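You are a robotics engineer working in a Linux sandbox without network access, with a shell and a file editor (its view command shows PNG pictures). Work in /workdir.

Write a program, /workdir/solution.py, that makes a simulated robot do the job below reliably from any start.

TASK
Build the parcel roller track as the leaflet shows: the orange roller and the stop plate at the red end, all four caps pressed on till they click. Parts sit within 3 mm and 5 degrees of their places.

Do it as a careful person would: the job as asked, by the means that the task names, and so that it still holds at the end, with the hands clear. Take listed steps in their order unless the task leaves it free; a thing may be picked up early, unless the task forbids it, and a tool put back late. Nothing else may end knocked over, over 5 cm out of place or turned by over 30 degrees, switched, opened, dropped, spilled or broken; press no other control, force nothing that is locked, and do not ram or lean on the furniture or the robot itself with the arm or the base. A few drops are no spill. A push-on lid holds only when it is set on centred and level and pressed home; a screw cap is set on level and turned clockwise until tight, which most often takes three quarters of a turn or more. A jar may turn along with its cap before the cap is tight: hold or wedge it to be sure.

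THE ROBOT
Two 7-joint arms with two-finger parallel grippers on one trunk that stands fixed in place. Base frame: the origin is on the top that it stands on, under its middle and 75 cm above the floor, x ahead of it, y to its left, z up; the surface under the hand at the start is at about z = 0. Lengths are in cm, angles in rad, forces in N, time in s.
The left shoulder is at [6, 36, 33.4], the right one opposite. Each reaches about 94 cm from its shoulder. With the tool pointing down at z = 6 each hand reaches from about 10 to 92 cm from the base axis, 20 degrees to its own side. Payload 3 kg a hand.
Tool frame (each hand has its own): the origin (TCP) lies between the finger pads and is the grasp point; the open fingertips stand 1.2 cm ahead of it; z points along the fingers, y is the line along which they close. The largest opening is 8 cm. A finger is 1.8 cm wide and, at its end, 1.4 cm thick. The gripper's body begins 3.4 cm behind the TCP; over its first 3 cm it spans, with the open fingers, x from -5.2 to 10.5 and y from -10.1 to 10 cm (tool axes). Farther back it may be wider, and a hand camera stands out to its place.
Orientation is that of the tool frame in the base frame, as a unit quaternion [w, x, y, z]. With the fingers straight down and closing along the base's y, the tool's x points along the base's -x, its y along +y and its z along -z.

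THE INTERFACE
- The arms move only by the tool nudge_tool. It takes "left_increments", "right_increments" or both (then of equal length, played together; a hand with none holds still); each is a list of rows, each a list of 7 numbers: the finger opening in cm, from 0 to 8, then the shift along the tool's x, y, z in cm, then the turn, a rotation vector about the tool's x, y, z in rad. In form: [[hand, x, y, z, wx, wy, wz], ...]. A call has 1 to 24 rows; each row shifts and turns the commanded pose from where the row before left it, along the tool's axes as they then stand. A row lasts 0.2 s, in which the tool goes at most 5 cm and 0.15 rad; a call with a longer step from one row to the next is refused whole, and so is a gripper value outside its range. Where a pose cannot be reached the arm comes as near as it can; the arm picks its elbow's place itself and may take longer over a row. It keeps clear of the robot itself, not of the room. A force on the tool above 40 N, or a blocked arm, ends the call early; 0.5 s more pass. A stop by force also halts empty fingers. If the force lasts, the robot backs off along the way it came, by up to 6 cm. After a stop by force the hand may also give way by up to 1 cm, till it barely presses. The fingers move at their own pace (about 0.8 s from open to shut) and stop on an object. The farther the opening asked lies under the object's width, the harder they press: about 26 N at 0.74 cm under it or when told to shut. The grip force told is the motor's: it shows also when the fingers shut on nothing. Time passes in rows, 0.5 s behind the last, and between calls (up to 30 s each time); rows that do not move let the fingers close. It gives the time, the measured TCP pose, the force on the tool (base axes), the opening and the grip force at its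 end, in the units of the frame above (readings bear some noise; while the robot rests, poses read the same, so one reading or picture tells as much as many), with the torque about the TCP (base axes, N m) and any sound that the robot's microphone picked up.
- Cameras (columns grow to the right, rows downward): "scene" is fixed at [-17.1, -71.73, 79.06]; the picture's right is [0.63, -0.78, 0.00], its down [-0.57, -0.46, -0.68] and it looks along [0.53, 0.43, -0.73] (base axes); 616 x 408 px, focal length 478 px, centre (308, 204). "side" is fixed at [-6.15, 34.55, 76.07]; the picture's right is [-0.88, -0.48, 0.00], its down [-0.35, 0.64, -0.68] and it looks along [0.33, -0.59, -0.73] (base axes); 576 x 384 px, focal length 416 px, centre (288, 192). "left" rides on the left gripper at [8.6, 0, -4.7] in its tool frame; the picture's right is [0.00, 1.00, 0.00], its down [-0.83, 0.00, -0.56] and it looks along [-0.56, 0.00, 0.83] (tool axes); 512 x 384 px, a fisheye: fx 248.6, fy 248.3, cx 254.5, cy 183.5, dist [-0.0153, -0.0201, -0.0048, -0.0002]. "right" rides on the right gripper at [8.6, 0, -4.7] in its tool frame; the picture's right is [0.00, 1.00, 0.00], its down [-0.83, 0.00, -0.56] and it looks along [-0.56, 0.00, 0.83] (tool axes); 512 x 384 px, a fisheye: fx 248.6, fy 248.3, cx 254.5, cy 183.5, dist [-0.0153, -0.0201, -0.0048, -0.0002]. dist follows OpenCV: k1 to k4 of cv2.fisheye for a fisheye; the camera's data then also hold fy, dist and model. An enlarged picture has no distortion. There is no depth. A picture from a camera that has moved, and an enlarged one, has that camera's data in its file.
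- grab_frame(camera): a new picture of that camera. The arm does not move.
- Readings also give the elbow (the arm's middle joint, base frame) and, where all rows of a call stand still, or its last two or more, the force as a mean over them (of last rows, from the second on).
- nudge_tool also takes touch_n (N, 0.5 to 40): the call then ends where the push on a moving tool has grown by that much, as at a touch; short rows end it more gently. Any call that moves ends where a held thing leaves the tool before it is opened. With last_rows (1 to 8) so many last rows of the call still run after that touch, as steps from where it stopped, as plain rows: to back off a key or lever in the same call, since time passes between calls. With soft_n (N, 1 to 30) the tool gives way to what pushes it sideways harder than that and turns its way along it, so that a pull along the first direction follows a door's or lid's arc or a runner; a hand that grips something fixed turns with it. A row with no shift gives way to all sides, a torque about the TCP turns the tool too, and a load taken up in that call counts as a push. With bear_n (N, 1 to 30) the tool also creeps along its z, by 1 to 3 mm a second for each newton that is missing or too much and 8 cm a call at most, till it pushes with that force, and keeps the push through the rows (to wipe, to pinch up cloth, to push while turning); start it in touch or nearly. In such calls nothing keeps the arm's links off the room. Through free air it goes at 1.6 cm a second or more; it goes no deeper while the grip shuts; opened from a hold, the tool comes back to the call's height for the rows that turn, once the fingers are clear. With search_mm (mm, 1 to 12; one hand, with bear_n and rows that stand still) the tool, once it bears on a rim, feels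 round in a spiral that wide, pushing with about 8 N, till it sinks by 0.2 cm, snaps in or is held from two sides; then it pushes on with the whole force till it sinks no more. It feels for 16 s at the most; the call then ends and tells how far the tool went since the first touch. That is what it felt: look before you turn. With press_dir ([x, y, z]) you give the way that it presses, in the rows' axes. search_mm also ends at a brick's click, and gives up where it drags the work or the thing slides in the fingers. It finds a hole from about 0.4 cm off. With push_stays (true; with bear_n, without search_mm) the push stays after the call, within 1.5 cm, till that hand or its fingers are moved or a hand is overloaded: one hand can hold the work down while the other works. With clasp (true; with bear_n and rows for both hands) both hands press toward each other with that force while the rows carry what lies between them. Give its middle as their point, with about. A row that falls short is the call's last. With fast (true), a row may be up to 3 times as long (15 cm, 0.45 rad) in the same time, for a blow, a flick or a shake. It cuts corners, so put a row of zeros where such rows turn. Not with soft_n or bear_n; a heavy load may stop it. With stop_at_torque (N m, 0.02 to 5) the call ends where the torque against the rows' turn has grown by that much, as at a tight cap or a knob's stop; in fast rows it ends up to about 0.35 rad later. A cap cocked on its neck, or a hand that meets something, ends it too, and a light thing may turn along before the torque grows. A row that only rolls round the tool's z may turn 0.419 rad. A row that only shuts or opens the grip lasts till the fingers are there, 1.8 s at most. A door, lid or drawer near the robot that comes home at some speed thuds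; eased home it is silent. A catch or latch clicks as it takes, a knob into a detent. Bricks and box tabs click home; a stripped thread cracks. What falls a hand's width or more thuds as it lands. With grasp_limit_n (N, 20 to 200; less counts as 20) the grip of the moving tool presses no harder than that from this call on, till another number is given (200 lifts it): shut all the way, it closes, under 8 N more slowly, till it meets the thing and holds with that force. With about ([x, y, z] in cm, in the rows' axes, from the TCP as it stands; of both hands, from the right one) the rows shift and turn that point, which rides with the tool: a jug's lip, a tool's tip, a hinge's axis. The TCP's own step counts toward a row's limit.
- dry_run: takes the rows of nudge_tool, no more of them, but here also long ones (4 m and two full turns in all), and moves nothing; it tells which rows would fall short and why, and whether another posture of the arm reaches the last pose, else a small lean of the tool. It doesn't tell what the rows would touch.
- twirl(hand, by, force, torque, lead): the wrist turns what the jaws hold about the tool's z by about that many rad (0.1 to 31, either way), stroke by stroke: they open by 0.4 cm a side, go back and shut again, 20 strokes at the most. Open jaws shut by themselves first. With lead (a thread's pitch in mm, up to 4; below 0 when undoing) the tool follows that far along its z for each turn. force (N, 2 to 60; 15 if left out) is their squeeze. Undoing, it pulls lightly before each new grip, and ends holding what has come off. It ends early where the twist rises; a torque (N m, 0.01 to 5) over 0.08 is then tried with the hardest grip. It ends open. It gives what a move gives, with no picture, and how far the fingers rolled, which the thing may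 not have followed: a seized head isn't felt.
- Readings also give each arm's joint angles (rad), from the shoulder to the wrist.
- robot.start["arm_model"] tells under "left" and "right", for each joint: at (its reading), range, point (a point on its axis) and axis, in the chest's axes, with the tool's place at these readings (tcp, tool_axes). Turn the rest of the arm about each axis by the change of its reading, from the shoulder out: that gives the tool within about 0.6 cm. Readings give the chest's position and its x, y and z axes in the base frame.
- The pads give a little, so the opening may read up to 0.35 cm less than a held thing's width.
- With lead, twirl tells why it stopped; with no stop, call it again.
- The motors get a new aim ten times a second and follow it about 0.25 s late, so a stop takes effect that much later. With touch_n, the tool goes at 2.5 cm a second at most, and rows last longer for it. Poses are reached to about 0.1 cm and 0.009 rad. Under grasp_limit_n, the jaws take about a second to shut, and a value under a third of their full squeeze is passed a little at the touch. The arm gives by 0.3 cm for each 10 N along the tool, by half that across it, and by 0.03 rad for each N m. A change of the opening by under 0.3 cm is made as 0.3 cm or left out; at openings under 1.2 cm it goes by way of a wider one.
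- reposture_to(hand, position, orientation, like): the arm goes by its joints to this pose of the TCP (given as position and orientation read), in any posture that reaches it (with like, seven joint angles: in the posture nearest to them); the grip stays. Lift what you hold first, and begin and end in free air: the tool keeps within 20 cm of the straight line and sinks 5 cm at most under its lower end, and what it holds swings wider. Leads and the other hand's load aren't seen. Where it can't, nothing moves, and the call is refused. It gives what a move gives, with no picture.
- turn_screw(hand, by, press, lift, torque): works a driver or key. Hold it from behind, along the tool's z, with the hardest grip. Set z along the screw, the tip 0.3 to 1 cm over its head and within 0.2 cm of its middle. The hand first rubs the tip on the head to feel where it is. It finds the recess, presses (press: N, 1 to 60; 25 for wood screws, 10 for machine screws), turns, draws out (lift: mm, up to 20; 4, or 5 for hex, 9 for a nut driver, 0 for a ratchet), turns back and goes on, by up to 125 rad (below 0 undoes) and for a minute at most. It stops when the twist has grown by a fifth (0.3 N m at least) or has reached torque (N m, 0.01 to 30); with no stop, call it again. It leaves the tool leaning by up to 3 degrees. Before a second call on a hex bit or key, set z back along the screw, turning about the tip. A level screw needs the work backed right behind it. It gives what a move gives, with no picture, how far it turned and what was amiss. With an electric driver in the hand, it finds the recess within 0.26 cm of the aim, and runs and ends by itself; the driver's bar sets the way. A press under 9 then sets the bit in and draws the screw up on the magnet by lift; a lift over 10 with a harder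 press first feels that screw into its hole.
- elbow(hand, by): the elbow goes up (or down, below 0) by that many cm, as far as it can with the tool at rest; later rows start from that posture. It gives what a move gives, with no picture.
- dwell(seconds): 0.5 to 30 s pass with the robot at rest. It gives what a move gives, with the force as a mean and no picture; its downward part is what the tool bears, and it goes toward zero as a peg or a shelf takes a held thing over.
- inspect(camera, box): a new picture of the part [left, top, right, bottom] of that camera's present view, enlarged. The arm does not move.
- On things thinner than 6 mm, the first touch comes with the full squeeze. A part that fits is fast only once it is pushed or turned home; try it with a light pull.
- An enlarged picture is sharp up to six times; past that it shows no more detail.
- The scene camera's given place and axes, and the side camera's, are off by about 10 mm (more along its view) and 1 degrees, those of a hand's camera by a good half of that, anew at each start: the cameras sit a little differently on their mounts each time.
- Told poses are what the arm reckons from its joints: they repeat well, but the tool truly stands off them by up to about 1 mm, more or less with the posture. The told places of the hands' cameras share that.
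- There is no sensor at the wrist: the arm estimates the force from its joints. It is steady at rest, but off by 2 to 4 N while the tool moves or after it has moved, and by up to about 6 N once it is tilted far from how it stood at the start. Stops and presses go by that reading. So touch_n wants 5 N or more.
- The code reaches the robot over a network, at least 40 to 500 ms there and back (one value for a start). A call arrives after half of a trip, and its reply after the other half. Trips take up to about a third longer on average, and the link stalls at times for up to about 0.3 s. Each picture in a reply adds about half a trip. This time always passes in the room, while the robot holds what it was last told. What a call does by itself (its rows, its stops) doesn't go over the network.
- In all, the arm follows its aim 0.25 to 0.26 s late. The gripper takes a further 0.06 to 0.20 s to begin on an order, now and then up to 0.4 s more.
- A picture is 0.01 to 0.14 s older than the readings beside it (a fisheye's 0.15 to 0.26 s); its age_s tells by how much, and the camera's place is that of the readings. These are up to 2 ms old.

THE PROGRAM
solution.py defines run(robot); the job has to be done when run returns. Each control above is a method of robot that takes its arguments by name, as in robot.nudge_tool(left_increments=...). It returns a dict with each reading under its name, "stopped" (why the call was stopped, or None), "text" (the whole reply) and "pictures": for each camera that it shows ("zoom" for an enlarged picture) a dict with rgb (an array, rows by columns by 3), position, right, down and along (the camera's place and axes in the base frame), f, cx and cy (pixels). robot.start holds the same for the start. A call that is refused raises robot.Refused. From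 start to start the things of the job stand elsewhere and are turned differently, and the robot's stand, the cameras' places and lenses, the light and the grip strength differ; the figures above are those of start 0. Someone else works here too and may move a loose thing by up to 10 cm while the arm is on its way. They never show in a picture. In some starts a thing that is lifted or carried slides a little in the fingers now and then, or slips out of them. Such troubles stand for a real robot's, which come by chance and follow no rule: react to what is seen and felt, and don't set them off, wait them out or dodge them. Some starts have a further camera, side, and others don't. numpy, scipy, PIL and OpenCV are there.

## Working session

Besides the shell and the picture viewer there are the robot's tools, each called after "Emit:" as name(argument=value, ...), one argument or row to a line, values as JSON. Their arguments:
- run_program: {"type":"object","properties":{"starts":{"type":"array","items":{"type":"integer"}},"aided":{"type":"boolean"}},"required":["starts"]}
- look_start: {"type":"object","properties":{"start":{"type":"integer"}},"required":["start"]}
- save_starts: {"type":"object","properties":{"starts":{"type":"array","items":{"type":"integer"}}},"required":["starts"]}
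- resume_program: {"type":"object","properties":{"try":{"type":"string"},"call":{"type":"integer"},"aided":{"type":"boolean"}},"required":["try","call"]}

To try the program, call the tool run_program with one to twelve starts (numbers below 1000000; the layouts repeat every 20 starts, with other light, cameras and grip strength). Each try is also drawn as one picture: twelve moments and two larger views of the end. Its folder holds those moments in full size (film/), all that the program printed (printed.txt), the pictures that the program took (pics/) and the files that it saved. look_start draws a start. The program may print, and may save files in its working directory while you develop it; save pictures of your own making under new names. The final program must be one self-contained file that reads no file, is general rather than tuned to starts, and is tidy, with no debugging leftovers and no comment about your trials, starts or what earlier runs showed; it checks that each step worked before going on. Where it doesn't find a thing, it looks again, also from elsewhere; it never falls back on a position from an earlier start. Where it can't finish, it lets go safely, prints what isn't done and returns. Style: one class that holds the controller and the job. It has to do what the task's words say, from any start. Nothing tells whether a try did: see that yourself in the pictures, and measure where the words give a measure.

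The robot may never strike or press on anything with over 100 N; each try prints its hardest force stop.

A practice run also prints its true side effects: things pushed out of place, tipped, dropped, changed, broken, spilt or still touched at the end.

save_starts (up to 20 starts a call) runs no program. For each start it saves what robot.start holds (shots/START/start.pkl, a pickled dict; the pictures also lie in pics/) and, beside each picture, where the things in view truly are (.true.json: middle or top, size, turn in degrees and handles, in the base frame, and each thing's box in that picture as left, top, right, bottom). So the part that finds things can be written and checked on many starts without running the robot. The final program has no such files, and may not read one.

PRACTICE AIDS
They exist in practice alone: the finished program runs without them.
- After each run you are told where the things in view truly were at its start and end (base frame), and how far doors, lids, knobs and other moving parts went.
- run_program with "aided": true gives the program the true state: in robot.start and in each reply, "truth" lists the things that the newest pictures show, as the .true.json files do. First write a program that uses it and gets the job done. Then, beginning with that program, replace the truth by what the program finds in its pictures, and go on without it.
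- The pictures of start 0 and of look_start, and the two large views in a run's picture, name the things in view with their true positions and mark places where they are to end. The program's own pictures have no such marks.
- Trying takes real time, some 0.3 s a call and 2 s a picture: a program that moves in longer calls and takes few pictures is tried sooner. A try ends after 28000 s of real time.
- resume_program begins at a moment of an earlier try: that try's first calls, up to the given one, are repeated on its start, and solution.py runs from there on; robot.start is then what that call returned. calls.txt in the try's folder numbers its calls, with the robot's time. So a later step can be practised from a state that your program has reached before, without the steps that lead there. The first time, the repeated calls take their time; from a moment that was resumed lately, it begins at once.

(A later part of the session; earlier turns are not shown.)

```bash
cd /workdir && cat src/c_find.py
```

```text
# ----------------------------------------------------------------------------------- parts

SAME = [np.eye(4)]
END_FOR_END = [np.eye(4), turn("z", 180)]
ROLLED = [flip @ turn("x", angle) for angle in (0, -20, 20) for flip in END_FOR_END]
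SPUN = [turn("z", angle) for angle in range(0, 360, 10)]
ON_SIDE, OVERTURNED = turn("x", 90), turn("x", 180)
TUMBLED = SAME + [OVERTURNED] + [turn("z", yaw) @ turn("y", tilt)
                                 for tilt in (45, 90, 135) for yaw in range(0, 360, 45)]
PAD_MIDDLE = 0.3        # ahead of the TCP
FINGER_TIP = 1.2


def side_grips(width, offsets, heights, pitches, leans=(0,), frame=np.eye(4), extra=0.0):
    """Grips across the y axis of a frame on a part; the first choices cost least.

    `take` is the tool's pose in the part's frame when the fingers close, `span` apart. They
    may lean then; the part lines up with the pads, and the tool holds it at the pose `hold`.
    """
    grips = []
    for x, z, pitch, lean in product(offsets, heights, pitches, leans):
        at, angled = frame @ shift(x, 0, z), hand_pose((0, 0, 0), 0, pitch) @ shift(z=-PAD_MIDDLE)
        cost = extra + 0.06 * x ** 2 + 2 * abs(z - heights[0]) + 0.04 * abs(pitch - pitches[0])
        grips.append(Record(cost=cost + 0.15 * abs(lean), pitch=pitch, width=width,
                            span=width + 0.025 * abs(lean), hold=at @ angled,
                            take=at @ turn("x", lean) @ angled))
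    return grips


def fallen_grips(rest, width, height, offsets, pitches, leans=(0, 10, -10), depth=1.9):
    """Grips on a part that lies turned by `rest`, as deep as the ground allows."""
    grips = []
    for flip, pitch in product(END_FOR_END, pitches):
        tips = 0.9 * (np.cos(np.radians(pitch)) + abs(np.sin(np.radians(pitch))))
        deep = tips + max(0.15 - height / 2, height / 2 - depth)
        heights = (deep, deep + 0.35) if height > 1 else (deep,)
        grips += side_grips(width, offsets, heights, (pitch,), leans, inverse(rest) @ flip)
    return grips


def ball_grips(pose, bed):
    """Grips along and across the bed that take a cap as if it were a ball, however it is turned."""
    frames = [inverse(pose) @ shift(*place_of(pose)) @ turn("z", heading(bed) + yaw)
              for yaw in range(0, 360, 90)]
    grips = [grip for frame in frames
             for grip in side_grips(1.9, (0,), (0.5, 0.7, 0.9, 1.1), (0, 20), frame=frame)]
    for grip in grips:
        grip.span = 2.6
    return grips


def ramp_grips(depth):
    """One finger tip takes the low face over the given depth, the other pad the high one.

    A leaning hand reaches deeper, since the low side sinks as the ramp lines up with the pads.
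    """
    def pose(x, yaw, lean):
        sine, cosine = np.sin(np.radians(lean)), np.cos(np.radians(lean))
        tip = (0.55 + min(depth + 2.5 * sine, 1.25 - 2 * sine)) * cosine - 2.1 * sine
        return shift(x, 0, 0.4) @ turn("x", lean) @ hand_pose((0, 0, FINGER_TIP - tip), yaw)

    return [Record(cost=0.1 * x ** 2 + 0.03 * lean ** 2 - 3 * (depth - 0.6), pitch=0, width=4.2,
                   span=4.2 + 0.033 * lean, hold=pose(x, yaw, 0), take=pose(x, yaw, lean))
            for x, yaw, lean in product(np.arange(-3.5, 3.6, 0.7), (0, 180), (0, 3, 5, 7, 9))]


def kind(name, shape, colour, block, twins=SAME, grips=(), spare_grips=(), falls=(), entry=0.0,
         drop=0.0, round_about="", top=(0, 0), stand=None, lift=0.0):
    """Describes a kind of part.

    `block` is the length, width and height that it shows, `twins` are the turns that leave it
    unchanged, and `falls` those in which it may come to lie. `grips` serve to put it in its
    seat, `spare_grips` only to move it. It meets the track at the height `entry` over its
    seat, is guided well enough to be let go at the height `drop`, and can be pressed on at the
    place `top`. At first it may wait in a `stand`, which holds it `lift` over the board.
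    """
    return Record(name=name, shape=shape, colour=colour, block=block, twins=twins, grips=grips,
                  spare_grips=spare_grips, rests=[np.eye(4), *falls], entry=entry, drop=drop,
                  top=(*top, block[2] / 2), stand=stand, lift=lift,
                  turns_that_show=np.array([axis != round_about for axis in "xyz"]))


def roller_kind(colour):
    return kind(colour + " roller", roller_shape(colour), colour, (10, 2.2, 2.5), ROLLED,
                side_grips(2.5, (0, 1, -1, 2, -2), (0.1, 0.35, 0.6), (32, 35, 28, 22, 12)),
                side_grips(2.5, (0, 2, 4, -2, -4), (0.35, 0.7), (20, 0, 40)),
                entry=2.15, round_about="x", stand=stand_shape(5.8, 0.3, 3.3, -1.5), lift=0.25)


LONG_OFFSETS = (0, 1.5, -1.5, 2.3, -2.3, 3.2, -3.2, 4.5, -4.5)
END_OFFSETS = (6, -6, 8, 10, 12, 13.4)
BED = kind("bed", bed_shape(), "grey", (31, 15.1, BED_THICKNESS))
BARE_BED = make_shape([box((-15.5, 15.5), (-7.56, 7.56), (-3, 0))], spacing=0.5)    # no pins, no underside
RED_PATCH = make_shape([box((12.0, 15.1), (-4.7, 4.7), (-0.5, 0.3))], spacing=3)
LEAFLET = kind("leaflet", leaflet_shape(21, (0.5, 15.1)), "grey", (42, 5, 0.2))
LEAFLET_ROOM = leaflet_shape(23, (19, 19))      # with its stand and a margin at the ends
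RAIL = kind("rail", rail_shape(), "metal", (28.6, 1.4, 2.8), END_FOR_END,
            side_grips(1.4, LONG_OFFSETS, (0.6, 0.85), (33, 36, 29, 24)),
            side_grips(1.4, END_OFFSETS, (0.2,), (30, 10))
            + fallen_grips(ON_SIDE, 2.8, 1.4, (2.15, 6.4, 10.1), (25, 5))
            + fallen_grips(OVERTURNED, 1.4, 2.8, (2.15, 6.4, 10.1), (25, 5)),
            [ON_SIDE, OVERTURNED], PIN_TOP, top=(2.15, 0))
BAR = kind("guide bar", bar_shape(), "yellow", (28.6, 1.4, 2.2), END_FOR_END,
           side_grips(1.4, LONG_OFFSETS[:-2], (0.4, 0.6), (33, 36, 29, 24)),
           side_grips(1.4, END_OFFSETS, (0.4,), (30, 10))
           + fallen_grips(ON_SIDE, 2.2, 1.4, (3, 6, 9, 12), (25, 5)),
           [ON_SIDE], PIN_TOP - 2.8)
BLUE_ROLLER, ORANGE_ROLLER = roller_kind("blue"), roller_kind("orange")
PLATE = kind("stop plate", plate_shape(), "red", (10, 0.7, 6.2), END_FOR_END,
             side_grips(0.6, (0, 1, 2, 3), (2.3, 2.6), (28, 33, 22), (0, 4, -4, 8, -8)),
             fallen_grips(ON_SIDE, 6.2, 0.6, (2, 3.6), (0, 10), (0,)),
             [ON_SIDE], 2.8, stand=stand_shape(3.4, 0.45, 1.2, -3.3), lift=0.2)
RAMP = kind("ramp", ramp_shape(), "green", (10, 4.2, 3.1), SAME, ramp_grips(0.6),
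            ramp_grips(1.1) + fallen_grips(turn("x", -90), 3.1, 4.2, (2, 3.6), (20, 0), (0,))
            + fallen_grips(OVERTURNED, 4.2, 3.1, (2, 3.6), (20, 0), (0, 10, -10, 20, -20), 1.1),
            [turn("x", -90), turn("x", 148)], 2.8, 2.4, top=(0, 0.7))
CAP = kind("cap", cap_shape(), "black", (1.8, 1.8, 1.7), SPUN,
           side_grips(2.0, (0,), (0.6,), (30, 22, 37, 44, 10, 0, -8))
           + side_grips(2.0, (0,), (0.9,), (54, 50), extra=2),
           fallen_grips(turn("y", 90), 2.0, 2.0, (0,), (-9, 45, 15), (0,))
           + fallen_grips(OVERTURNED, 2.0, 1.7, (0,), (-9, 45), (0,)),
           [turn("y", 90), OVERTURNED], 1.2, 0.45, "z")
KINDS = PLATE, RAMP, BAR, RAIL, BLUE_ROLLER, ORANGE_ROLLER, CAP
LONG = RAIL, BAR


def steps_of_leaflet(near):
    """Each part and its seat in the bed's frame, in the order of the leaflet.

    `near` is the sign of the side that lies toward the robot.
    """
    rows = near * RAIL_GAP, -near * RAIL_GAP
    across = turn("z", -90)
    steps = [(RAIL, shift(0, y, 1.4)) for y in rows]
    steps += [(ORANGE_ROLLER, shift(SLOTS[5], 0, 1.9) @ across)]
    steps += [(BLUE_ROLLER, shift(x, 0, 1.9) @ across) for x in SLOTS[4:0:-1]]
    steps += [(RAMP, shift(SLOTS[0] - 1.1, 0, 1.55) @ across)]
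    steps += [(PLATE, shift(SLOTS[6], 0, 3.1) @ across)]
    steps += [(BAR, shift(0, y, 3.9)) for y in rows]
    steps += [(CAP, shift(x, y, 5.85)) for y in rows for x in (PIN_REACH, -PIN_REACH)]
    return [Record(kind=part, seat=seat, part=None) for part, seat in steps]


def misfit(part_kind, pose, goal):
    """How far the ends of a part are from where they should be, in the goal's axes."""
    high = part_kind.shape.bounds.corners.max(axis=0)
    ends = np.outer((-1, 1), (0, 0, high[2]) if part_kind is CAP else (high[0], 0, 0))
    return np.abs(apply(inverse(goal) @ pose, ends) - ends).max(axis=0)


def levelled(part_kind, pose):
    """The pose of a round part, turned about its axis so that its y axis lies level."""
    if part_kind.turns_that_show.all():
        return pose
    axis = "xyz"[np.argmin(part_kind.turns_that_show)]
    spun = [pose @ turn(axis, angle) for angle in range(0, 360, 2)]
    return min(spun, key=lambda pose: abs(pose[2, 1]) - 0.01 * pose[2, 2])


# ------------------------------------------------------------------------------ searching

SEARCH_AREA = (6.0, 60.0, -84.0, 36.0)      # x from, to, y from, to
CELL = 0.25
LAYER = 0.5


def area_round(place, reach):
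    x, y, _ = np.round(place)
    return x - reach, x + reach, y - reach, y + reach


def beyond(area, places):
    """How far places lie outside an area."""
    flat = np.asarray(places)[:, :2]
    return np.abs(flat - np.clip(flat, area[::2], area[1::2])).sum(axis=1)


def evidence(views, colour, levels, blockers, lookalikes=(), area=SEARCH_AREA):
    """A map from above of where a block between two levels could have the given colour.

    A view tells nothing where it shows a blocker before the place or a lookalike behind it.
    For black things the bed is a lookalike wherever it lies bare, but for its red patch.
    """
    bed = [item for item in blockers if item.shape is BED.shape and colour == "black"]
    on_bed = [thing(RED_PATCH, item.pose) if among(item, bed) else item for item in blockers]
    xs, ys = np.meshgrid(np.arange(*area[:2], CELL), np.arange(*area[2:], CELL))
    total, weight = np.full(xs.shape, 0.003), np.full(xs.shape, 0.01)
    for view in views:
        eye, match, known = place_of(view.pose), np.ones(xs.shape), np.ones(xs.shape)
        for z in levels:
            points = np.stack([xs, ys, np.full(xs.shape, z)], axis=2)
            pixels = project(view, points.reshape(-1, 3))
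            known *= in_picture(view, pixels).reshape(xs.shape)
            rgb = colours_at(view, pixels.reshape(*xs.shape, 2))
            match = np.minimum(match, likeness(rgb, colour, view.white))
        coarse = points[1::2, 1::2]
        covered = hidden(eye, coarse.reshape(-1, 3), [*view.gripper, *blockers], 0.2)
        behind = 2 * coarse.reshape(-1, 3) - eye
        covered |= hidden(eye, behind, lookalikes, 0.2)
        bare = np.flatnonzero(hidden(eye, behind, bed, 0.2))
        covered[bare] |= ~hidden(eye, behind[bare], on_bed, -0.15)
        known *= cv2.resize(np.float32(covered.reshape(coarse.shape[:2])), xs.shape[::-1]) < 0.1
        known *= (25 / np.linalg.norm(points - eye, axis=2)) ** 3
        total += known * match
        weight += known
    return np.float32(total / weight), xs, ys


def block_places(views, colour, size, floor, blockers, count):
    """The likeliest poses of a coloured block that lies on a level."""
    length, width, height = size
    levels = floor + height * np.array([1.0] if colour == "metal" else [0.8, 0.2])
    shown, xs, ys = evidence(views, colour, levels, blockers)
    half = np.ceil((np.hypot(length, width) / 2 + 1.5) / CELL)
    across, down = np.meshgrid(*[np.arange(-half, half + 1) * CELL] * 2)
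    best, angles = np.full(shown.shape, -1.0), np.zeros(shown.shape)
    for angle in np.arange(0, np.pi, 1.0 / length):
        a = np.abs(across * np.cos(angle) + down * np.sin(angle)) - length / 2
        b = np.abs(down * np.cos(angle) - across * np.sin(angle)) - width / 2
        inside = ramp_up(-np.maximum(a, b), 0, CELL)
        ring = np.abs(np.maximum(a, b) - 0.8) < 0.5
        score = cv2.filter2D(shown, -1, inside / inside.sum() - 0.8 * ring / ring.sum())
        angles[score > best] = angle
        best = np.maximum(best, score)
    places = []
    while len(places) < count and best.max() > 0.25:
        at = np.unravel_index(np.argmax(best), best.shape)
        pose = shift(xs[at], ys[at], floor + height / 2) @ turn("z", np.degrees(angles[at]))
        places.append(pose)
        local = np.abs(apply(inverse(pose), np.stack([xs, ys, 0 * xs], axis=2)))
        best[(local[..., 0] < 0.7 * length + 0.3) & (local[..., 1] < width / 2 + 0.9)] = -1
    return places


def colour_probes(part_kind, rest, random):
    """Points of a lying part that show its colour, and points round it that do not."""
    corners = apply(rest, part_kind.shape.bounds.corners)
    low, high = corners.min(axis=0), corners.max(axis=0)
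    points = random.uniform(low - (1.3, 1.3, 0), high + (1.3, 1.3, 0), (6000, 3))
    depth = np.min([depth_in(solid, apply(inverse(rest), points))
                    for solid in part_kind.shape.pieces if solid.colour], axis=0)
    inner = points[(depth < 0) & (depth > -0.3)][:90]
    outer = points[(depth > 0.6) & (depth < 1.3)][:90]
    if part_kind.colour == "metal":
        inner[:, 2] = outer[:, 2] = high[2]
    return inner, outer, low[2]


def likely_poses(views, part_kind, others, area, doubtful=()):
    """Poses in which a part, lying in any way, fills the places that show its colour.

    Gives a few for each way to rest, the best first. Colour near doubtful poses counts less.
    """
    colour = "bright" if part_kind.colour == "metal" else part_kind.colour
    lookalikes = [item for item in others if item.shape is part_kind.shape or item.shape.radius > 20]
    layers = [evidence(views, colour, [z], others, lookalikes, area) for z in np.arange(0, 10, LAYER)]
    volume, (_, xs, ys) = np.stack([layer[0].T for layer in layers], axis=2), layers[0]
    for pose in doubtful:
        volume[np.hypot(xs - pose[0, 3], ys - pose[1, 3]).T < 3] *= 0.5
    origin, cell = np.array([area[0], area[2], 0]), np.array([CELL, CELL, LAYER])
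    random = np.random.default_rng(0)
    chance = np.float64(volume.ravel()) ** 6 + 1e-12
    length = part_kind.block[0]
    found = []
    for rest in part_kind.rests:
        inner, outer, bottom = colour_probes(part_kind, rest, random)

        def score(places, turns):
            def mean(points):
                cells = (places[:, None] + points @ turns.inv().as_matrix() - origin) / cell
                values = map_coordinates(volume, cells.reshape(-1, 3).T, order=1, mode="nearest")
                return values.reshape(len(places), -1).mean(axis=1)

            tilt = 1 - turns.as_matrix()[:, 2, 2]
            sunk = np.maximum(0, -0.1 - places[:, 2] - bottom)
            astray = beyond(area, places) + beyond(SEARCH_AREA, places)
            return mean(inner) - 0.6 * mean(outer) - 0.01 * places[:, 2] - 0.3 * tilt - sunk - astray

        count = 12000
        tilts = random.normal(size=(count, 3)) * (0.2, min(0.2, 2 / length), 0)
        turns = Rotation.from_rotvec(np.outer(random.uniform(0, 2 * np.pi, count), UP)) \
            * Rotation.from_rotvec(tilts)
        seeds = np.unravel_index(random.choice(len(chance), count, p=chance / chance.sum()), volume.shape)
        places = origin + np.transpose(seeds) * cell - turns.apply(random.choice(inner, count))
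        order = np.argsort(-score(places, turns))
        groups = np.c_[places[:, :2] // 1.5, turns.apply((1, 0, 0))[:, :2] > 0][order]
        best = order[np.sort(np.unique(groups, axis=0, return_index=True)[1])[:200]]
        places, quaternions = places[best], turns[best].as_quat()
        scores = score(places, Rotation.from_quat(quaternions))
        for size in np.geomspace(1.0, 0.08, 90):
            turns = Rotation.from_quat(quaternions)
            steps = size * random.normal(size=(len(places), 6)) * (random.random((len(places), 6)) < 0.4)
            new_places = places + turns.apply(steps[:, :3] * (0.4 + 0.1 * length, 0.6, 0.8))
            new_turns = turns * Rotation.from_rotvec(steps[:, 3:] * (0.2, 1 / length, 1 / length))
            new_scores = score(new_places, new_turns)
            better = new_scores > scores
            places[better], scores[better] = new_places[better], new_scores[better]
            quaternions[better] = new_turns.as_quat()[better]
        for _ in range(8):
            k = np.argmax(scores)
            pose = motion(np.r_[places[k], Rotation.from_quat(quaternions[k]).as_rotvec()])
            found.append(Record(score=scores[k], pose=pose @ rest))
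            same_way = (Rotation.from_quat(quaternions).apply((1, 0, 0)) @ pose[:3, 0] > 0.8) | (length < 2)
            scores[(np.linalg.norm(places - places[k], axis=1) < 1 + 0.15 * length) & same_way] = -1
    return [guess.pose for guess in sorted(found, key=lambda guess: -guess.score) if guess.score > 0.15]


def fit_freely(views, part_kind, guesses, others):
    """Fits a part from each of some rough poses; gives the results, the best first."""
    length, fits = part_kind.block[0], []
    spread = np.array([0.3, 0.3, 0.3, 0.12, min(0.2, 0.5 / length), min(0.2, 0.5 / length)])
    if part_kind is CAP:
        spread[3:] = 0.2
    spread[3:] *= part_kind.turns_that_show + 0.001
    for pose in guesses:
        for share in (1.0, 0.4):
            found = fit(views, [thing(part_kind.shape, pose)], others, share * spread, pose)
            pose = found.pose
        fits.append(found)
    return sorted(fits, key=lambda found: -found.merit)[:3]


def fit_along(views, part, others, spread):
    """Fits a part also from other places along its length, where its sides look the same."""
    reach = int(0.35 * part.kind.block[0])
    fits = [fit(views, [thing(part.shape, part.pose @ shift(x))], others, spread)
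            for x in sorted(range(-reach, reach + 1), key=abs)]
    return max(fits, key=lambda found: found.support + found.lengthwise + 0.12 * (found is fits[0]))


def best_views(views, point, count):
    """The views that show a point from nearest."""
    showing = [view for view in views if in_picture(view, project(view, [point]), 15)[0]]
    return sorted(showing, key=lambda view: np.linalg.norm(place_of(view.pose) - point))[:count]
```

```bash
cd /workdir && sed -n 1,430p src/d_job.py
```

```text
# -------------------------------------------------------------------------------- the job

WIDE = (96, 0, 416, 320)            # parts of a hand camera's view to enlarge
AHEAD = (96, 0, 416, 160)
SURVEY_POSES = [hand_pose((36, y, 26), 0, 34) for y in (-24, 4, -52)]
OUTER_POSES = [hand_pose((x, y, 30), yaw, 34) for x, y, yaw in
               ((46, 18, 0), (26, 12, 60), (22, -12, 70), (26, -66, -45), (46, -68, 0))]
# Yaw, pitch and roll of the hand, and the camera's place measured from the bed's middle.
CALIBRATION_VIEWS = {
    "right": [(0, 34, 0, (3.4, 0, 25.6)), (0, 45, 18, (3.4, -3, 22.6)),
              (30, 20, -20, (0.4, 9, 26.6)), (95, 34, 0, (2.4, 2, 25.6)),
              (100, 58, 0, (0.4, 10, 22.6)), (70, 30, 22, (8.4, 0, 24.6))],
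    "left": [(-90, 6, 0, (2, 13, 25)), (-70, 12, -20, (5, 13, 25)), (-35, 22, -22, (2, 10, 25)),
             (30, 25, -20, (-2, 6, 25)), (0, 45, -18, (4, 5, 23)), (0, 34, 0, (3, 0, 25))]}
MEETINGS = [shift(*place) @ turn("z", yaw) @ turn("x", roll)     # of a part between the hands
            for place in ((32, 0, 22), (36, 0, 28)) for yaw in (0, 30, -30, 180, 150, 210)
            for roll in range(0, 360, 15)]
WALLS = box((64, 84), (-110, 100), (0, 80)), box((-40, 84), (-110, -93), (0, 80))
FREE_AREA = (10.0, 50.0, -68.0, 22.0)       # over the board; elsewhere a low hand feels its way
BOARD_TOP = 0.6
JAW_ROOMS = 1.1, 0.5                # openings beyond a part's width when taking it
LET_GO = 0.5                        # and the least when letting go of it
HANDOVER_ROOM = 1.8
RUN_UP = 0.6                        # between a finger and the part that it is to push
REST = np.zeros(6)                  # a step that does not move


def cheapest(options, count=None):
    return sorted(options, key=lambda option: option.cost)[:count]


def points_down(hand):
    return hand[2, 2] < -0.4 and abs(hand[2, 1]) < 0.5


def run_in(way, hand, distance):
    """Where a hand is at a distance before a grip; it comes down along the faces that it takes."""
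    across = (way.part.pose @ way.twin @ way.grip.hold)[:3, 1]
    return shift(*distance * (UP - across[2] * across)) @ hand


def awkwardness(arm, hand):
    """A cost for a hand's pose at a handover, where it should reach in from its own side."""
    _, inward, upward = hand[:3, 2] * (1, arm.mirror, 1)
    return strain(arm, hand) + 6 * max(0.0, 0.6 - inward) + 6 * max(0.0, upward + 0.2)


@contextmanager
def supposing(part, pose):
    """Lets plans be made as if a part stood at another pose."""
    present, part.pose = part.pose, pose
    yield
    part.pose = present


def pushes(part):
    """Ways to push a part with the shut fingers: direction, distance, and poses to start from."""
    base = shift(*part.pose[:2, 3], max(BOARD_TOP, lowest(part))) @ turn("z", heading(part.pose))
    sides = []
    if part.kind in LONG:
        sides = [(base @ turn("z", angle), 14.3, 0.35) for angle in (90, -90)]
    elif part.kind is RAMP and part.pose[2, 2] > 0.99:
        sides = [(base, 2.1, 1.9), (base @ turn("z", 180), 2.1, 0.4)]
    for (frame, behind, height), distance in product(sides, (3.5, 2.8, 2, 1.2)):
        tip = frame @ shift(0, behind + RUN_UP, height)
        yield -frame[:3, 1], distance, [
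            tip @ turn("x", lean) @ hand_pose((0, finger, FINGER_TIP), yaw)
            for lean in (0, 10, 20) for yaw, finger in ((0, 1.4), (180, 1.4), (90, 0.9), (270, 0.9))]


def drags(cap, bed):
    """The like for a cap, which is drawn along under the finger tips."""
    top = shift(*place_of(cap.pose) + 1.35 * UP) @ turn("z", heading(bed))
    starts = [top @ hand_pose((0, 0, 0), yaw, pitch) @ shift(0.8 * (pitch > 0), aside, -FINGER_TIP)
              for yaw in range(0, 360, 90) for pitch in (0, 30, 45, 60) for aside in (0, 1.1, -1.1)]
    for angle, distance in product((0, 30, -30, 90, -90, 150, -150, 180), (5.0, 3.0)):
        yield (top @ turn("z", angle))[:3, 0], distance, starts


class TrackBuilder:
    """Moves the robot, keeps track of where everything is, and does the leaflet's steps."""

    def __init__(self, robot):
        self.robot, self.reading = robot, robot.start
        self.arms = self.right, self.left = self.make_arm("right", 1), self.make_arm("left", -1)
        self.arm = self.right           # the one that is at work
        self.sounds, self.at_rest = [], True
        self.bed = self.leaflet = None
        self.frame = None               # the bed's pose as the working hand last saw it
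        self.parts, self.stands, self.steps, self.spots = [], [], [], []
        self.snags = []                 # poses at which a hand has met something unseen
        self.last_seen = {}             # by kind, the places at which parts went missing
        self.false_leads = []           # where a missing part was looked for in vain
        self.in_doubt = False           # whether things may have moved since the last survey
        columns = [post(arm.shoulder[0] - 1, arm.shoulder[1], [(0, 7.5), (40, 7.5)], sides=12)
                   for arm in self.arms]
        self.room = [thing(make_shape([solid], spacing=3), np.eye(4)) for solid in (
            *columns, post(0, 0, [(0, 5.5), (40, 5.5)], sides=12), *WALLS)]
        # The robot keeps its hands clear of its own arms, but not what they carry.
        bases = [post(*arm.shoulder[:2], [(0, 10.5), (40, 10.5)]) for arm in self.arms]
        self.bases = [thing(make_shape([solid], spacing=9), np.eye(4)) for solid in bases]

    def make_arm(self, side, mirror):
        start = self.robot.start
        arm = Record(
            side=side, mirror=mirror, jaws=8.0, white=None,
            shoulder=np.add(start["chest position"], start["arm_model"][side]["point"][1]),
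            park=hand_pose((28, -66 * mirror, 36), -45 * mirror, 15),
            at_ease=None,               # its joint angles there
            offset=np.eye(4),           # makes the poses of both arms agree
            mount=np.eye(4),            # how the camera sits off its told place
            aside=0.0,                  # how far the fingers stand off the tool, along its y
            held=None, planned=None,    # the part in the fingers and the grip chosen for it
            grip=None)                  # the part's pose in the tool frame
        arm.fisheye = make_view(start["pictures"][side], arm, self.pose_of(arm), 8.0)
        arm.camera = inverse(self.pose_of(arm)) @ arm.fisheye.told
        return arm

    # ---- the arms

    def pose_of(self, arm):
        pose = shift(*self.reading[arm.side + "_position"])
        quaternion = np.roll(self.reading[arm.side + "_orientation"], -1)
        pose[:3, :3] = Rotation.from_quat(quaternion).as_matrix()
        return arm.offset @ pose

    @property
    def hand(self):
        return self.pose_of(self.arm)

    @property
    def opening(self):
        return self.reading[self.arm.side + "_opening"]

    @property
    def held(self):
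        return self.arm.held

    def other(self, arm):
        return self.left if arm is self.right else self.right

    def take_reading(self, reply):
        self.reading = reply
        for line in reply["text"].splitlines():
            if line.startswith("heard"):
                self.sounds += re.findall("snap|click|pop", line)
        for arm in self.arms:
            if arm.held is not None:
                arm.held.pose = self.pose_of(arm) @ arm.grip

    def nudge(self, steps, **options):
        """Plays the steps; tells whether all of them ran."""
        self.at_rest = False
        for first in range(0, len(steps), 24):
            self.take_reading(self.robot.nudge_tool(**rows(self.arm, steps[first:first + 24]), **options))
            if "left the tool" in (self.reading["stopped"] or ""):
                raise RuntimeError("the part slipped in the fingers")
            if self.reading["stopped"] or "out of reach" in self.reading["text"]:
                return False
        return True

    def move(self, *legs, **options):
        """Goes along straight legs, each a pose and a pace in cm per row, and comes to rest."""
        poses = [self.hand]
        for goal, pace in legs:
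            poses += way_between(poses[-1], goal, pace)
        return self.nudge(steps_along(poses) + [REST], **options)

    def set_jaws(self, opening):
        self.arm.jaws = min(8.0, max(0.0, opening))
        self.nudge([REST])

    def in_reach(self, poses, other_poses=()):
        """Whether the working hand can go through its poses, and then the other through its own."""
        steps = steps_along([self.hand, *poses])
        trial = rows(self.arm, steps + [REST] * len(other_poses))
        if len(other_poses):
            other = self.other(self.arm)
            trial.update(rows(other, [REST] * len(steps) + steps_along([self.pose_of(other), *other_poses])))
        try:
            return "every row is in reach" in self.robot.dry_run(**trial)["text"]
        except self.robot.Refused:
            return False

    def obstacles(self, without=None, floor=BOARD_TOP):
        level = floor - BOARD_TOP - BED_THICKNESS
        ground = [thing(GROUND, self.bed.pose @ shift(z=level))] if self.bed is not None else []
        return self.visible_things(without) + ground + self.room

    def routes(self, arm, start, goal, load=None, grip=None, avoid=()):
        """Ways from one pose to another over the top of the track, the best first."""
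        def carried(hand):
            return [thing(load.shape, hand @ grip)] if load is not None else []

        def movers(hand):
            return whole_hand(hand, arm.jaws if load is None else 2.0) + carried(hand)

        def aloft(hand):
            return raised(hand, max(0.0, BOARD_TOP + 8.8 - min(map(lowest, movers(hand)))))

        obstacles = self.obstacles(load) + list(avoid)
        first, last = aloft(start), aloft(goal)
        found = []
        for out, up in ((0, 0), (4, 0), (8, 0), (-5, 0), (0, 6), (5, 6), (-5, 8)):
            way = [first]
            for share in (0.25, 0.5, 0.75):
                point = place_of(first) * (1 - share) + place_of(last) * share + (out, 0, up)
                angles = hand_angles(arm, first) * (1 - share) + hand_angles(arm, last) * share
                way.append(aloft(hand_pose(point, *angles)))
            way.append(last)
            checks = [hand for a, b in zip(way, way[1:]) for hand in way_between(a, b, 4.0)][:-1]
            cost = 0.15 * (abs(out) + up) + max(strain(arm, hand) for hand in checks)
            if found and cost > min(known for known, _ in found) + 1:
                continue
            cost += max(crowding(movers(hand), obstacles, 1.2, 0.3) for hand in checks)
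            cost += 2 * max(crowding(carried(hand), self.bases, 2.5, -1.0) for hand in checks)
            if cost < BLOCKED:
                found.append((cost, way + [goal]))
        return [way for _, way in sorted(found, key=lambda pair: pair[0])]

    def clears(self, hand, margin=0.08):
        """Whether the working hand and its load would keep a margin to everything at a pose."""
        movers = whole_hand(hand, self.arm.jaws)
        if self.held is not None:
            movers.append(thing(self.held.shape, hand @ self.arm.grip))
        return crowding(movers, self.obstacles(self.held), 2.0, margin) < BLOCKED

    def free_for(self, pose):
        """Whether the working hand can go straight to a pose nearby, with room and at ease."""
        return (strain(self.arm, pose) < 2.5 + strain(self.arm, self.hand) / 2
                and all(self.clears(hand) for hand in way_between(self.hand, pose, 3.5))
                and self.in_reach([pose]))

    def unfold(self):
        """Takes the hand away from the shoulder and brings the elbow up."""
        for away in ((9, 0, 5), (5, 0, 5), (0, 0, 8), (8, 0, 2), (4, 4, 1), (4, -4, 1)):
            if self.free_for(shift(*away) @ self.hand):
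                self.move((shift(*away) @ self.hand, 2.0), touch_n=20)
                break
        self.take_reading(self.robot.elbow(hand=self.arm.side, by=30))

    def raise_elbow(self):
        """An elbow swings aside where the arm folds tightly; this brings it back up."""
        if abs(self.reading[self.arm.side + "_joint angles"][2]) > 1.1:
            self.unfold()

    def unwind(self):
        """Takes an empty hand aside by its joints, which frees a wrist that is at its limits."""
        arm = self.arm
        if arm.held is not None:
            return
        self.move((raised(self.hand, max(0.0, 24 - self.hand[2, 3])), 2.0), touch_n=15)
        self.move((shift(y=-14 * arm.mirror) @ self.hand, 2.0), touch_n=15)
        if self.hand[2, 3] > 20:
            quaternion = np.roll(Rotation.from_matrix(arm.park[:3, :3]).as_quat(), 1)
            with suppress(self.robot.Refused):
                self.take_reading(self.robot.reposture_to(
                    hand=arm.side, position=place_of(arm.park).tolist(),
                    orientation=quaternion.tolist(), like=arm.at_ease))

    def travel(self, goal):
        """Goes to a pose in free air; slowly and by touch where that may not be free."""
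        arm, other = self.arm, self.other(self.arm)
        avoid = whole_hand(self.pose_of(other), self.reading[other.side + "_opening"])
        for remedy in (None, self.unfold, self.unfold, self.unwind):
            if remedy is not None:
                remedy()
            for way in self.routes(arm, self.hand, goal, arm.held, arm.grip, avoid)[:3]:
                if self.in_reach(way):
                    pace = 4.0 if arm.held is None else 3.0
                    legs = [(way[0], 2.0)] + [(pose, pace) for pose in way[1:-1]] + [(goal, 2.0)]
                    unsure = (goal[2, 3] < 25 and beyond(FREE_AREA, [place_of(goal)])[0] > 0) \
                        or any(gap(pose, snag)[0] < 8 for pose, snag in product(way, self.snags))
                    if not self.move(*legs, **({"touch_n": 18} if unsure else {})):
                        self.snags.append(self.hand)
                        raise RuntimeError("the arm was stopped on its way")
                    return
        raise RuntimeError("there is no free way")

    def has_way_to(self, goal):
        return self.clears(goal) and any(map(self.in_reach, self.routes(self.arm, self.hand, goal)[:2]))

    def park(self):
        if gap(self.hand, self.arm.park)[0] > 1:
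            self.travel(self.arm.park)
        self.raise_elbow()

    def use(self, arm):
        """Puts an arm to work, once the other has gone aside."""
        self.arm = self.other(arm)
        self.park()
        self.arm = arm

    # ---- the eyes

    def look(self, window=None):
        if not self.at_rest:
            self.take_reading(self.robot.dwell(seconds=0.5))
            self.at_rest = True
        side = self.arm.side
        if window is None:
            picture = self.robot.grab_frame(camera=side)["pictures"][side]
        else:
            picture = self.robot.inspect(camera=side, box=list(window))["pictures"]["zoom"]
        view = make_view(picture, self.arm, self.hand, self.opening)
        self.arm.white = view.white
        return view

    def close_up(self, points):
        """An enlarged picture of the given points."""
        fisheye, camera = self.arm.fisheye, self.hand @ self.arm.camera @ self.arm.mount
        pixels = project(fisheye, points, camera)
        local = apply(inverse(camera), points)
        above = max(0.0, (-local[:, 1] / local[:, 2]).max() - 0.8)      # over the upper border
        low, high = pixels.min(axis=0) - 14, pixels.max(axis=0) + 14
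        middle, half = (low + high) / 2, np.maximum((high - low) / 2, 42)
        half[0] = min(160, max(half[0], 170 * above))
        size = np.array(fisheye.rgb.shape[1::-1])
        low = np.clip(middle - half, 0, size - 8)
        high = np.clip(np.minimum(middle + half, high + 20), low + 8, size)
        return self.look(map(int, [*low, *high]))

    def viewpoint(self, camera, yaw, pitch=34, roll=0):
        """The pose of the hand that puts its camera at a place."""
        return hand_pose(camera, yaw, pitch, roll) @ shift(*-place_of(self.arm.camera))

    def visible_things(self, *without):
        known = [self.bed, self.leaflet, *self.stands, *self.parts]
        return [item for item in known if item is not None and not among(item, without)]

    def find_bed(self):
        """The rough pose of the bed, with its red end."""
        for pose in SURVEY_POSES + OUTER_POSES:
            self.travel(pose)
            view = self.look()
            guesses = [place @ flip @ shift(z=BED_THICKNESS / 2) for flip in END_FOR_END
                       for place in block_places([view], BED.colour, BED.block, BOARD_TOP, [], 2)]
            fits = [fit([view], [thing(BED.shape, guess)], [], (0.8, 0.8, 0.5, 0.015, 0.015, 0.04))
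                    for guess in guesses]
            fits = [found for found in fits if found.support > 0.7]
            if fits:
                rough = max(fits, key=lambda found: found.merit).pose
                return shift(*rough[:2, 3], BOARD_TOP + BED_THICKNESS) @ turn("z", heading(rough))
        raise RuntimeError("the bed was not found")

    def calibrate_on(self, bed):
        """Calibrates the working hand's camera; returns the bed's exact pose and the views."""
        arm, views = self.arm, []
        goals = [self.viewpoint(place_of(bed) + camera, *angles)
                 for *angles, camera in CALIBRATION_VIEWS[arm.side]]
        self.travel(goals[0])
        for goal in goals:
            if self.in_reach([goal]) and self.move((goal, 4.0)):
                views.append(self.look((96, 24, 416, 344)))
        for spread in ((1, 1, 0.6, 0.015, 0.015, 0.03), (0.1, 0.1, 0.1, 0.003, 0.003, 0.003)):
            fits = [(view, fit([view], [thing(BED.shape, bed)], [], spread)) for view in views]
            fits = [(view, found.matches) for view, found in fits if found.support > 0.6]
            if len(fits) < 4:
                raise RuntimeError("a hand camera could not be calibrated")
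            arm.mount, bed = calibrate(*zip(*fits), bed)
            for view in views:
                view.pose = view.told @ arm.mount
        return bed, views

    def set_up(self):
        """Finds the bed, calibrates both hands on it, and finds the parts."""
        self.move((raised(self.hand, 5), 4.0), (self.right.park, 4.0))
        self.arm = self.left
        self.move((hand_pose((42, 20, 36)), 4.0), (self.left.park, 4.0))
        for arm in self.arms:
            arm.at_ease = [float(angle) for angle in self.reading[arm.side + "_joint angles"]]
        self.use(self.right)
        bed, views = self.calibrate_on(self.find_bed())
        self.bed = thing(BED.shape, bed)
        self.steps = steps_of_leaflet(np.sign(apply(inverse(bed), self.right.shoulder)[1]))
        views += self.look_over(SURVEY_POSES)
        self.find_leaflet(views)
        for part_kind in KINDS:
            self.find_waiting(views, part_kind)
        self.stands = [thing(part.kind.stand, part.pose) for part in self.parts if part.kind.stand]
        self.mark_out_spots()
        self.in_doubt = any(map(self.missing, KINDS))
        self.use(self.left)
        self.left.offset = shift(*(place_of(bed) - place_of(self.calibrate_on(bed)[0])))

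    @property
    def board_level(self):
        return self.bed.pose[2, 3] - BED_THICKNESS

    def on_board(self, part_kind, pose):
        """The pose of a part that stands upright on the board, in its stand if it has one."""
        height = self.board_level + part_kind.lift + part_kind.block[2] / 2
        return shift(*pose[:2, 3], height) @ turn("z", heading(pose))

    def built(self):
        return [step.part for step in self.steps if step.part is not None]

    def loose(self, part_kind):
        return [part for part in self.parts if part.kind is part_kind and not among(part, self.built())]

    def missing(self, part_kind):
        return sum(step.kind is part_kind for step in self.steps) - \
            sum(part.kind is part_kind for part in self.parts)

    def forget(self, part):
        """Has a part looked for anew before the next step."""
        self.parts = [other for other in self.parts if other is not part]
        self.last_seen.setdefault(part.kind.name, []).append(place_of(part.pose))
        self.in_doubt = True

    def has_room(self, part):
        """Whether a part can be where it seems to be; it may have the bed's pins in it."""
        solid = [thing(BARE_BED, self.bed.pose), *self.visible_things(self.bed), *self.room]
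        nearest = min(lowest(part), *(clearance(part, other, 1) for other in solid))
        floats = part.kind is CAP and nearest > 0.45 and lowest(part) > BOARD_TOP + 0.45 \
            and clearance(part, self.bed, 1) > 0.45
        return beyond(SEARCH_AREA, [place_of(part.pose)])[0] == 0 and nearest > -0.45 and not floats

    def look_over(self, poses):
        views = []
        for pose in sorted(poses, key=lambda pose: pose[1, 3], reverse=self.hand[1, 3] > -24):
            self.travel(pose)
            views.append(self.look())
        return views

    def find_leaflet(self, views):
        for place in block_places(views, LEAFLET.colour, LEAFLET.block, 0.0, [self.bed], 2):
            foot = place @ turn("z", 180 * (place[:2, 1] @ place[:2, 3] < 0)) @ shift(y=-2.5)
```

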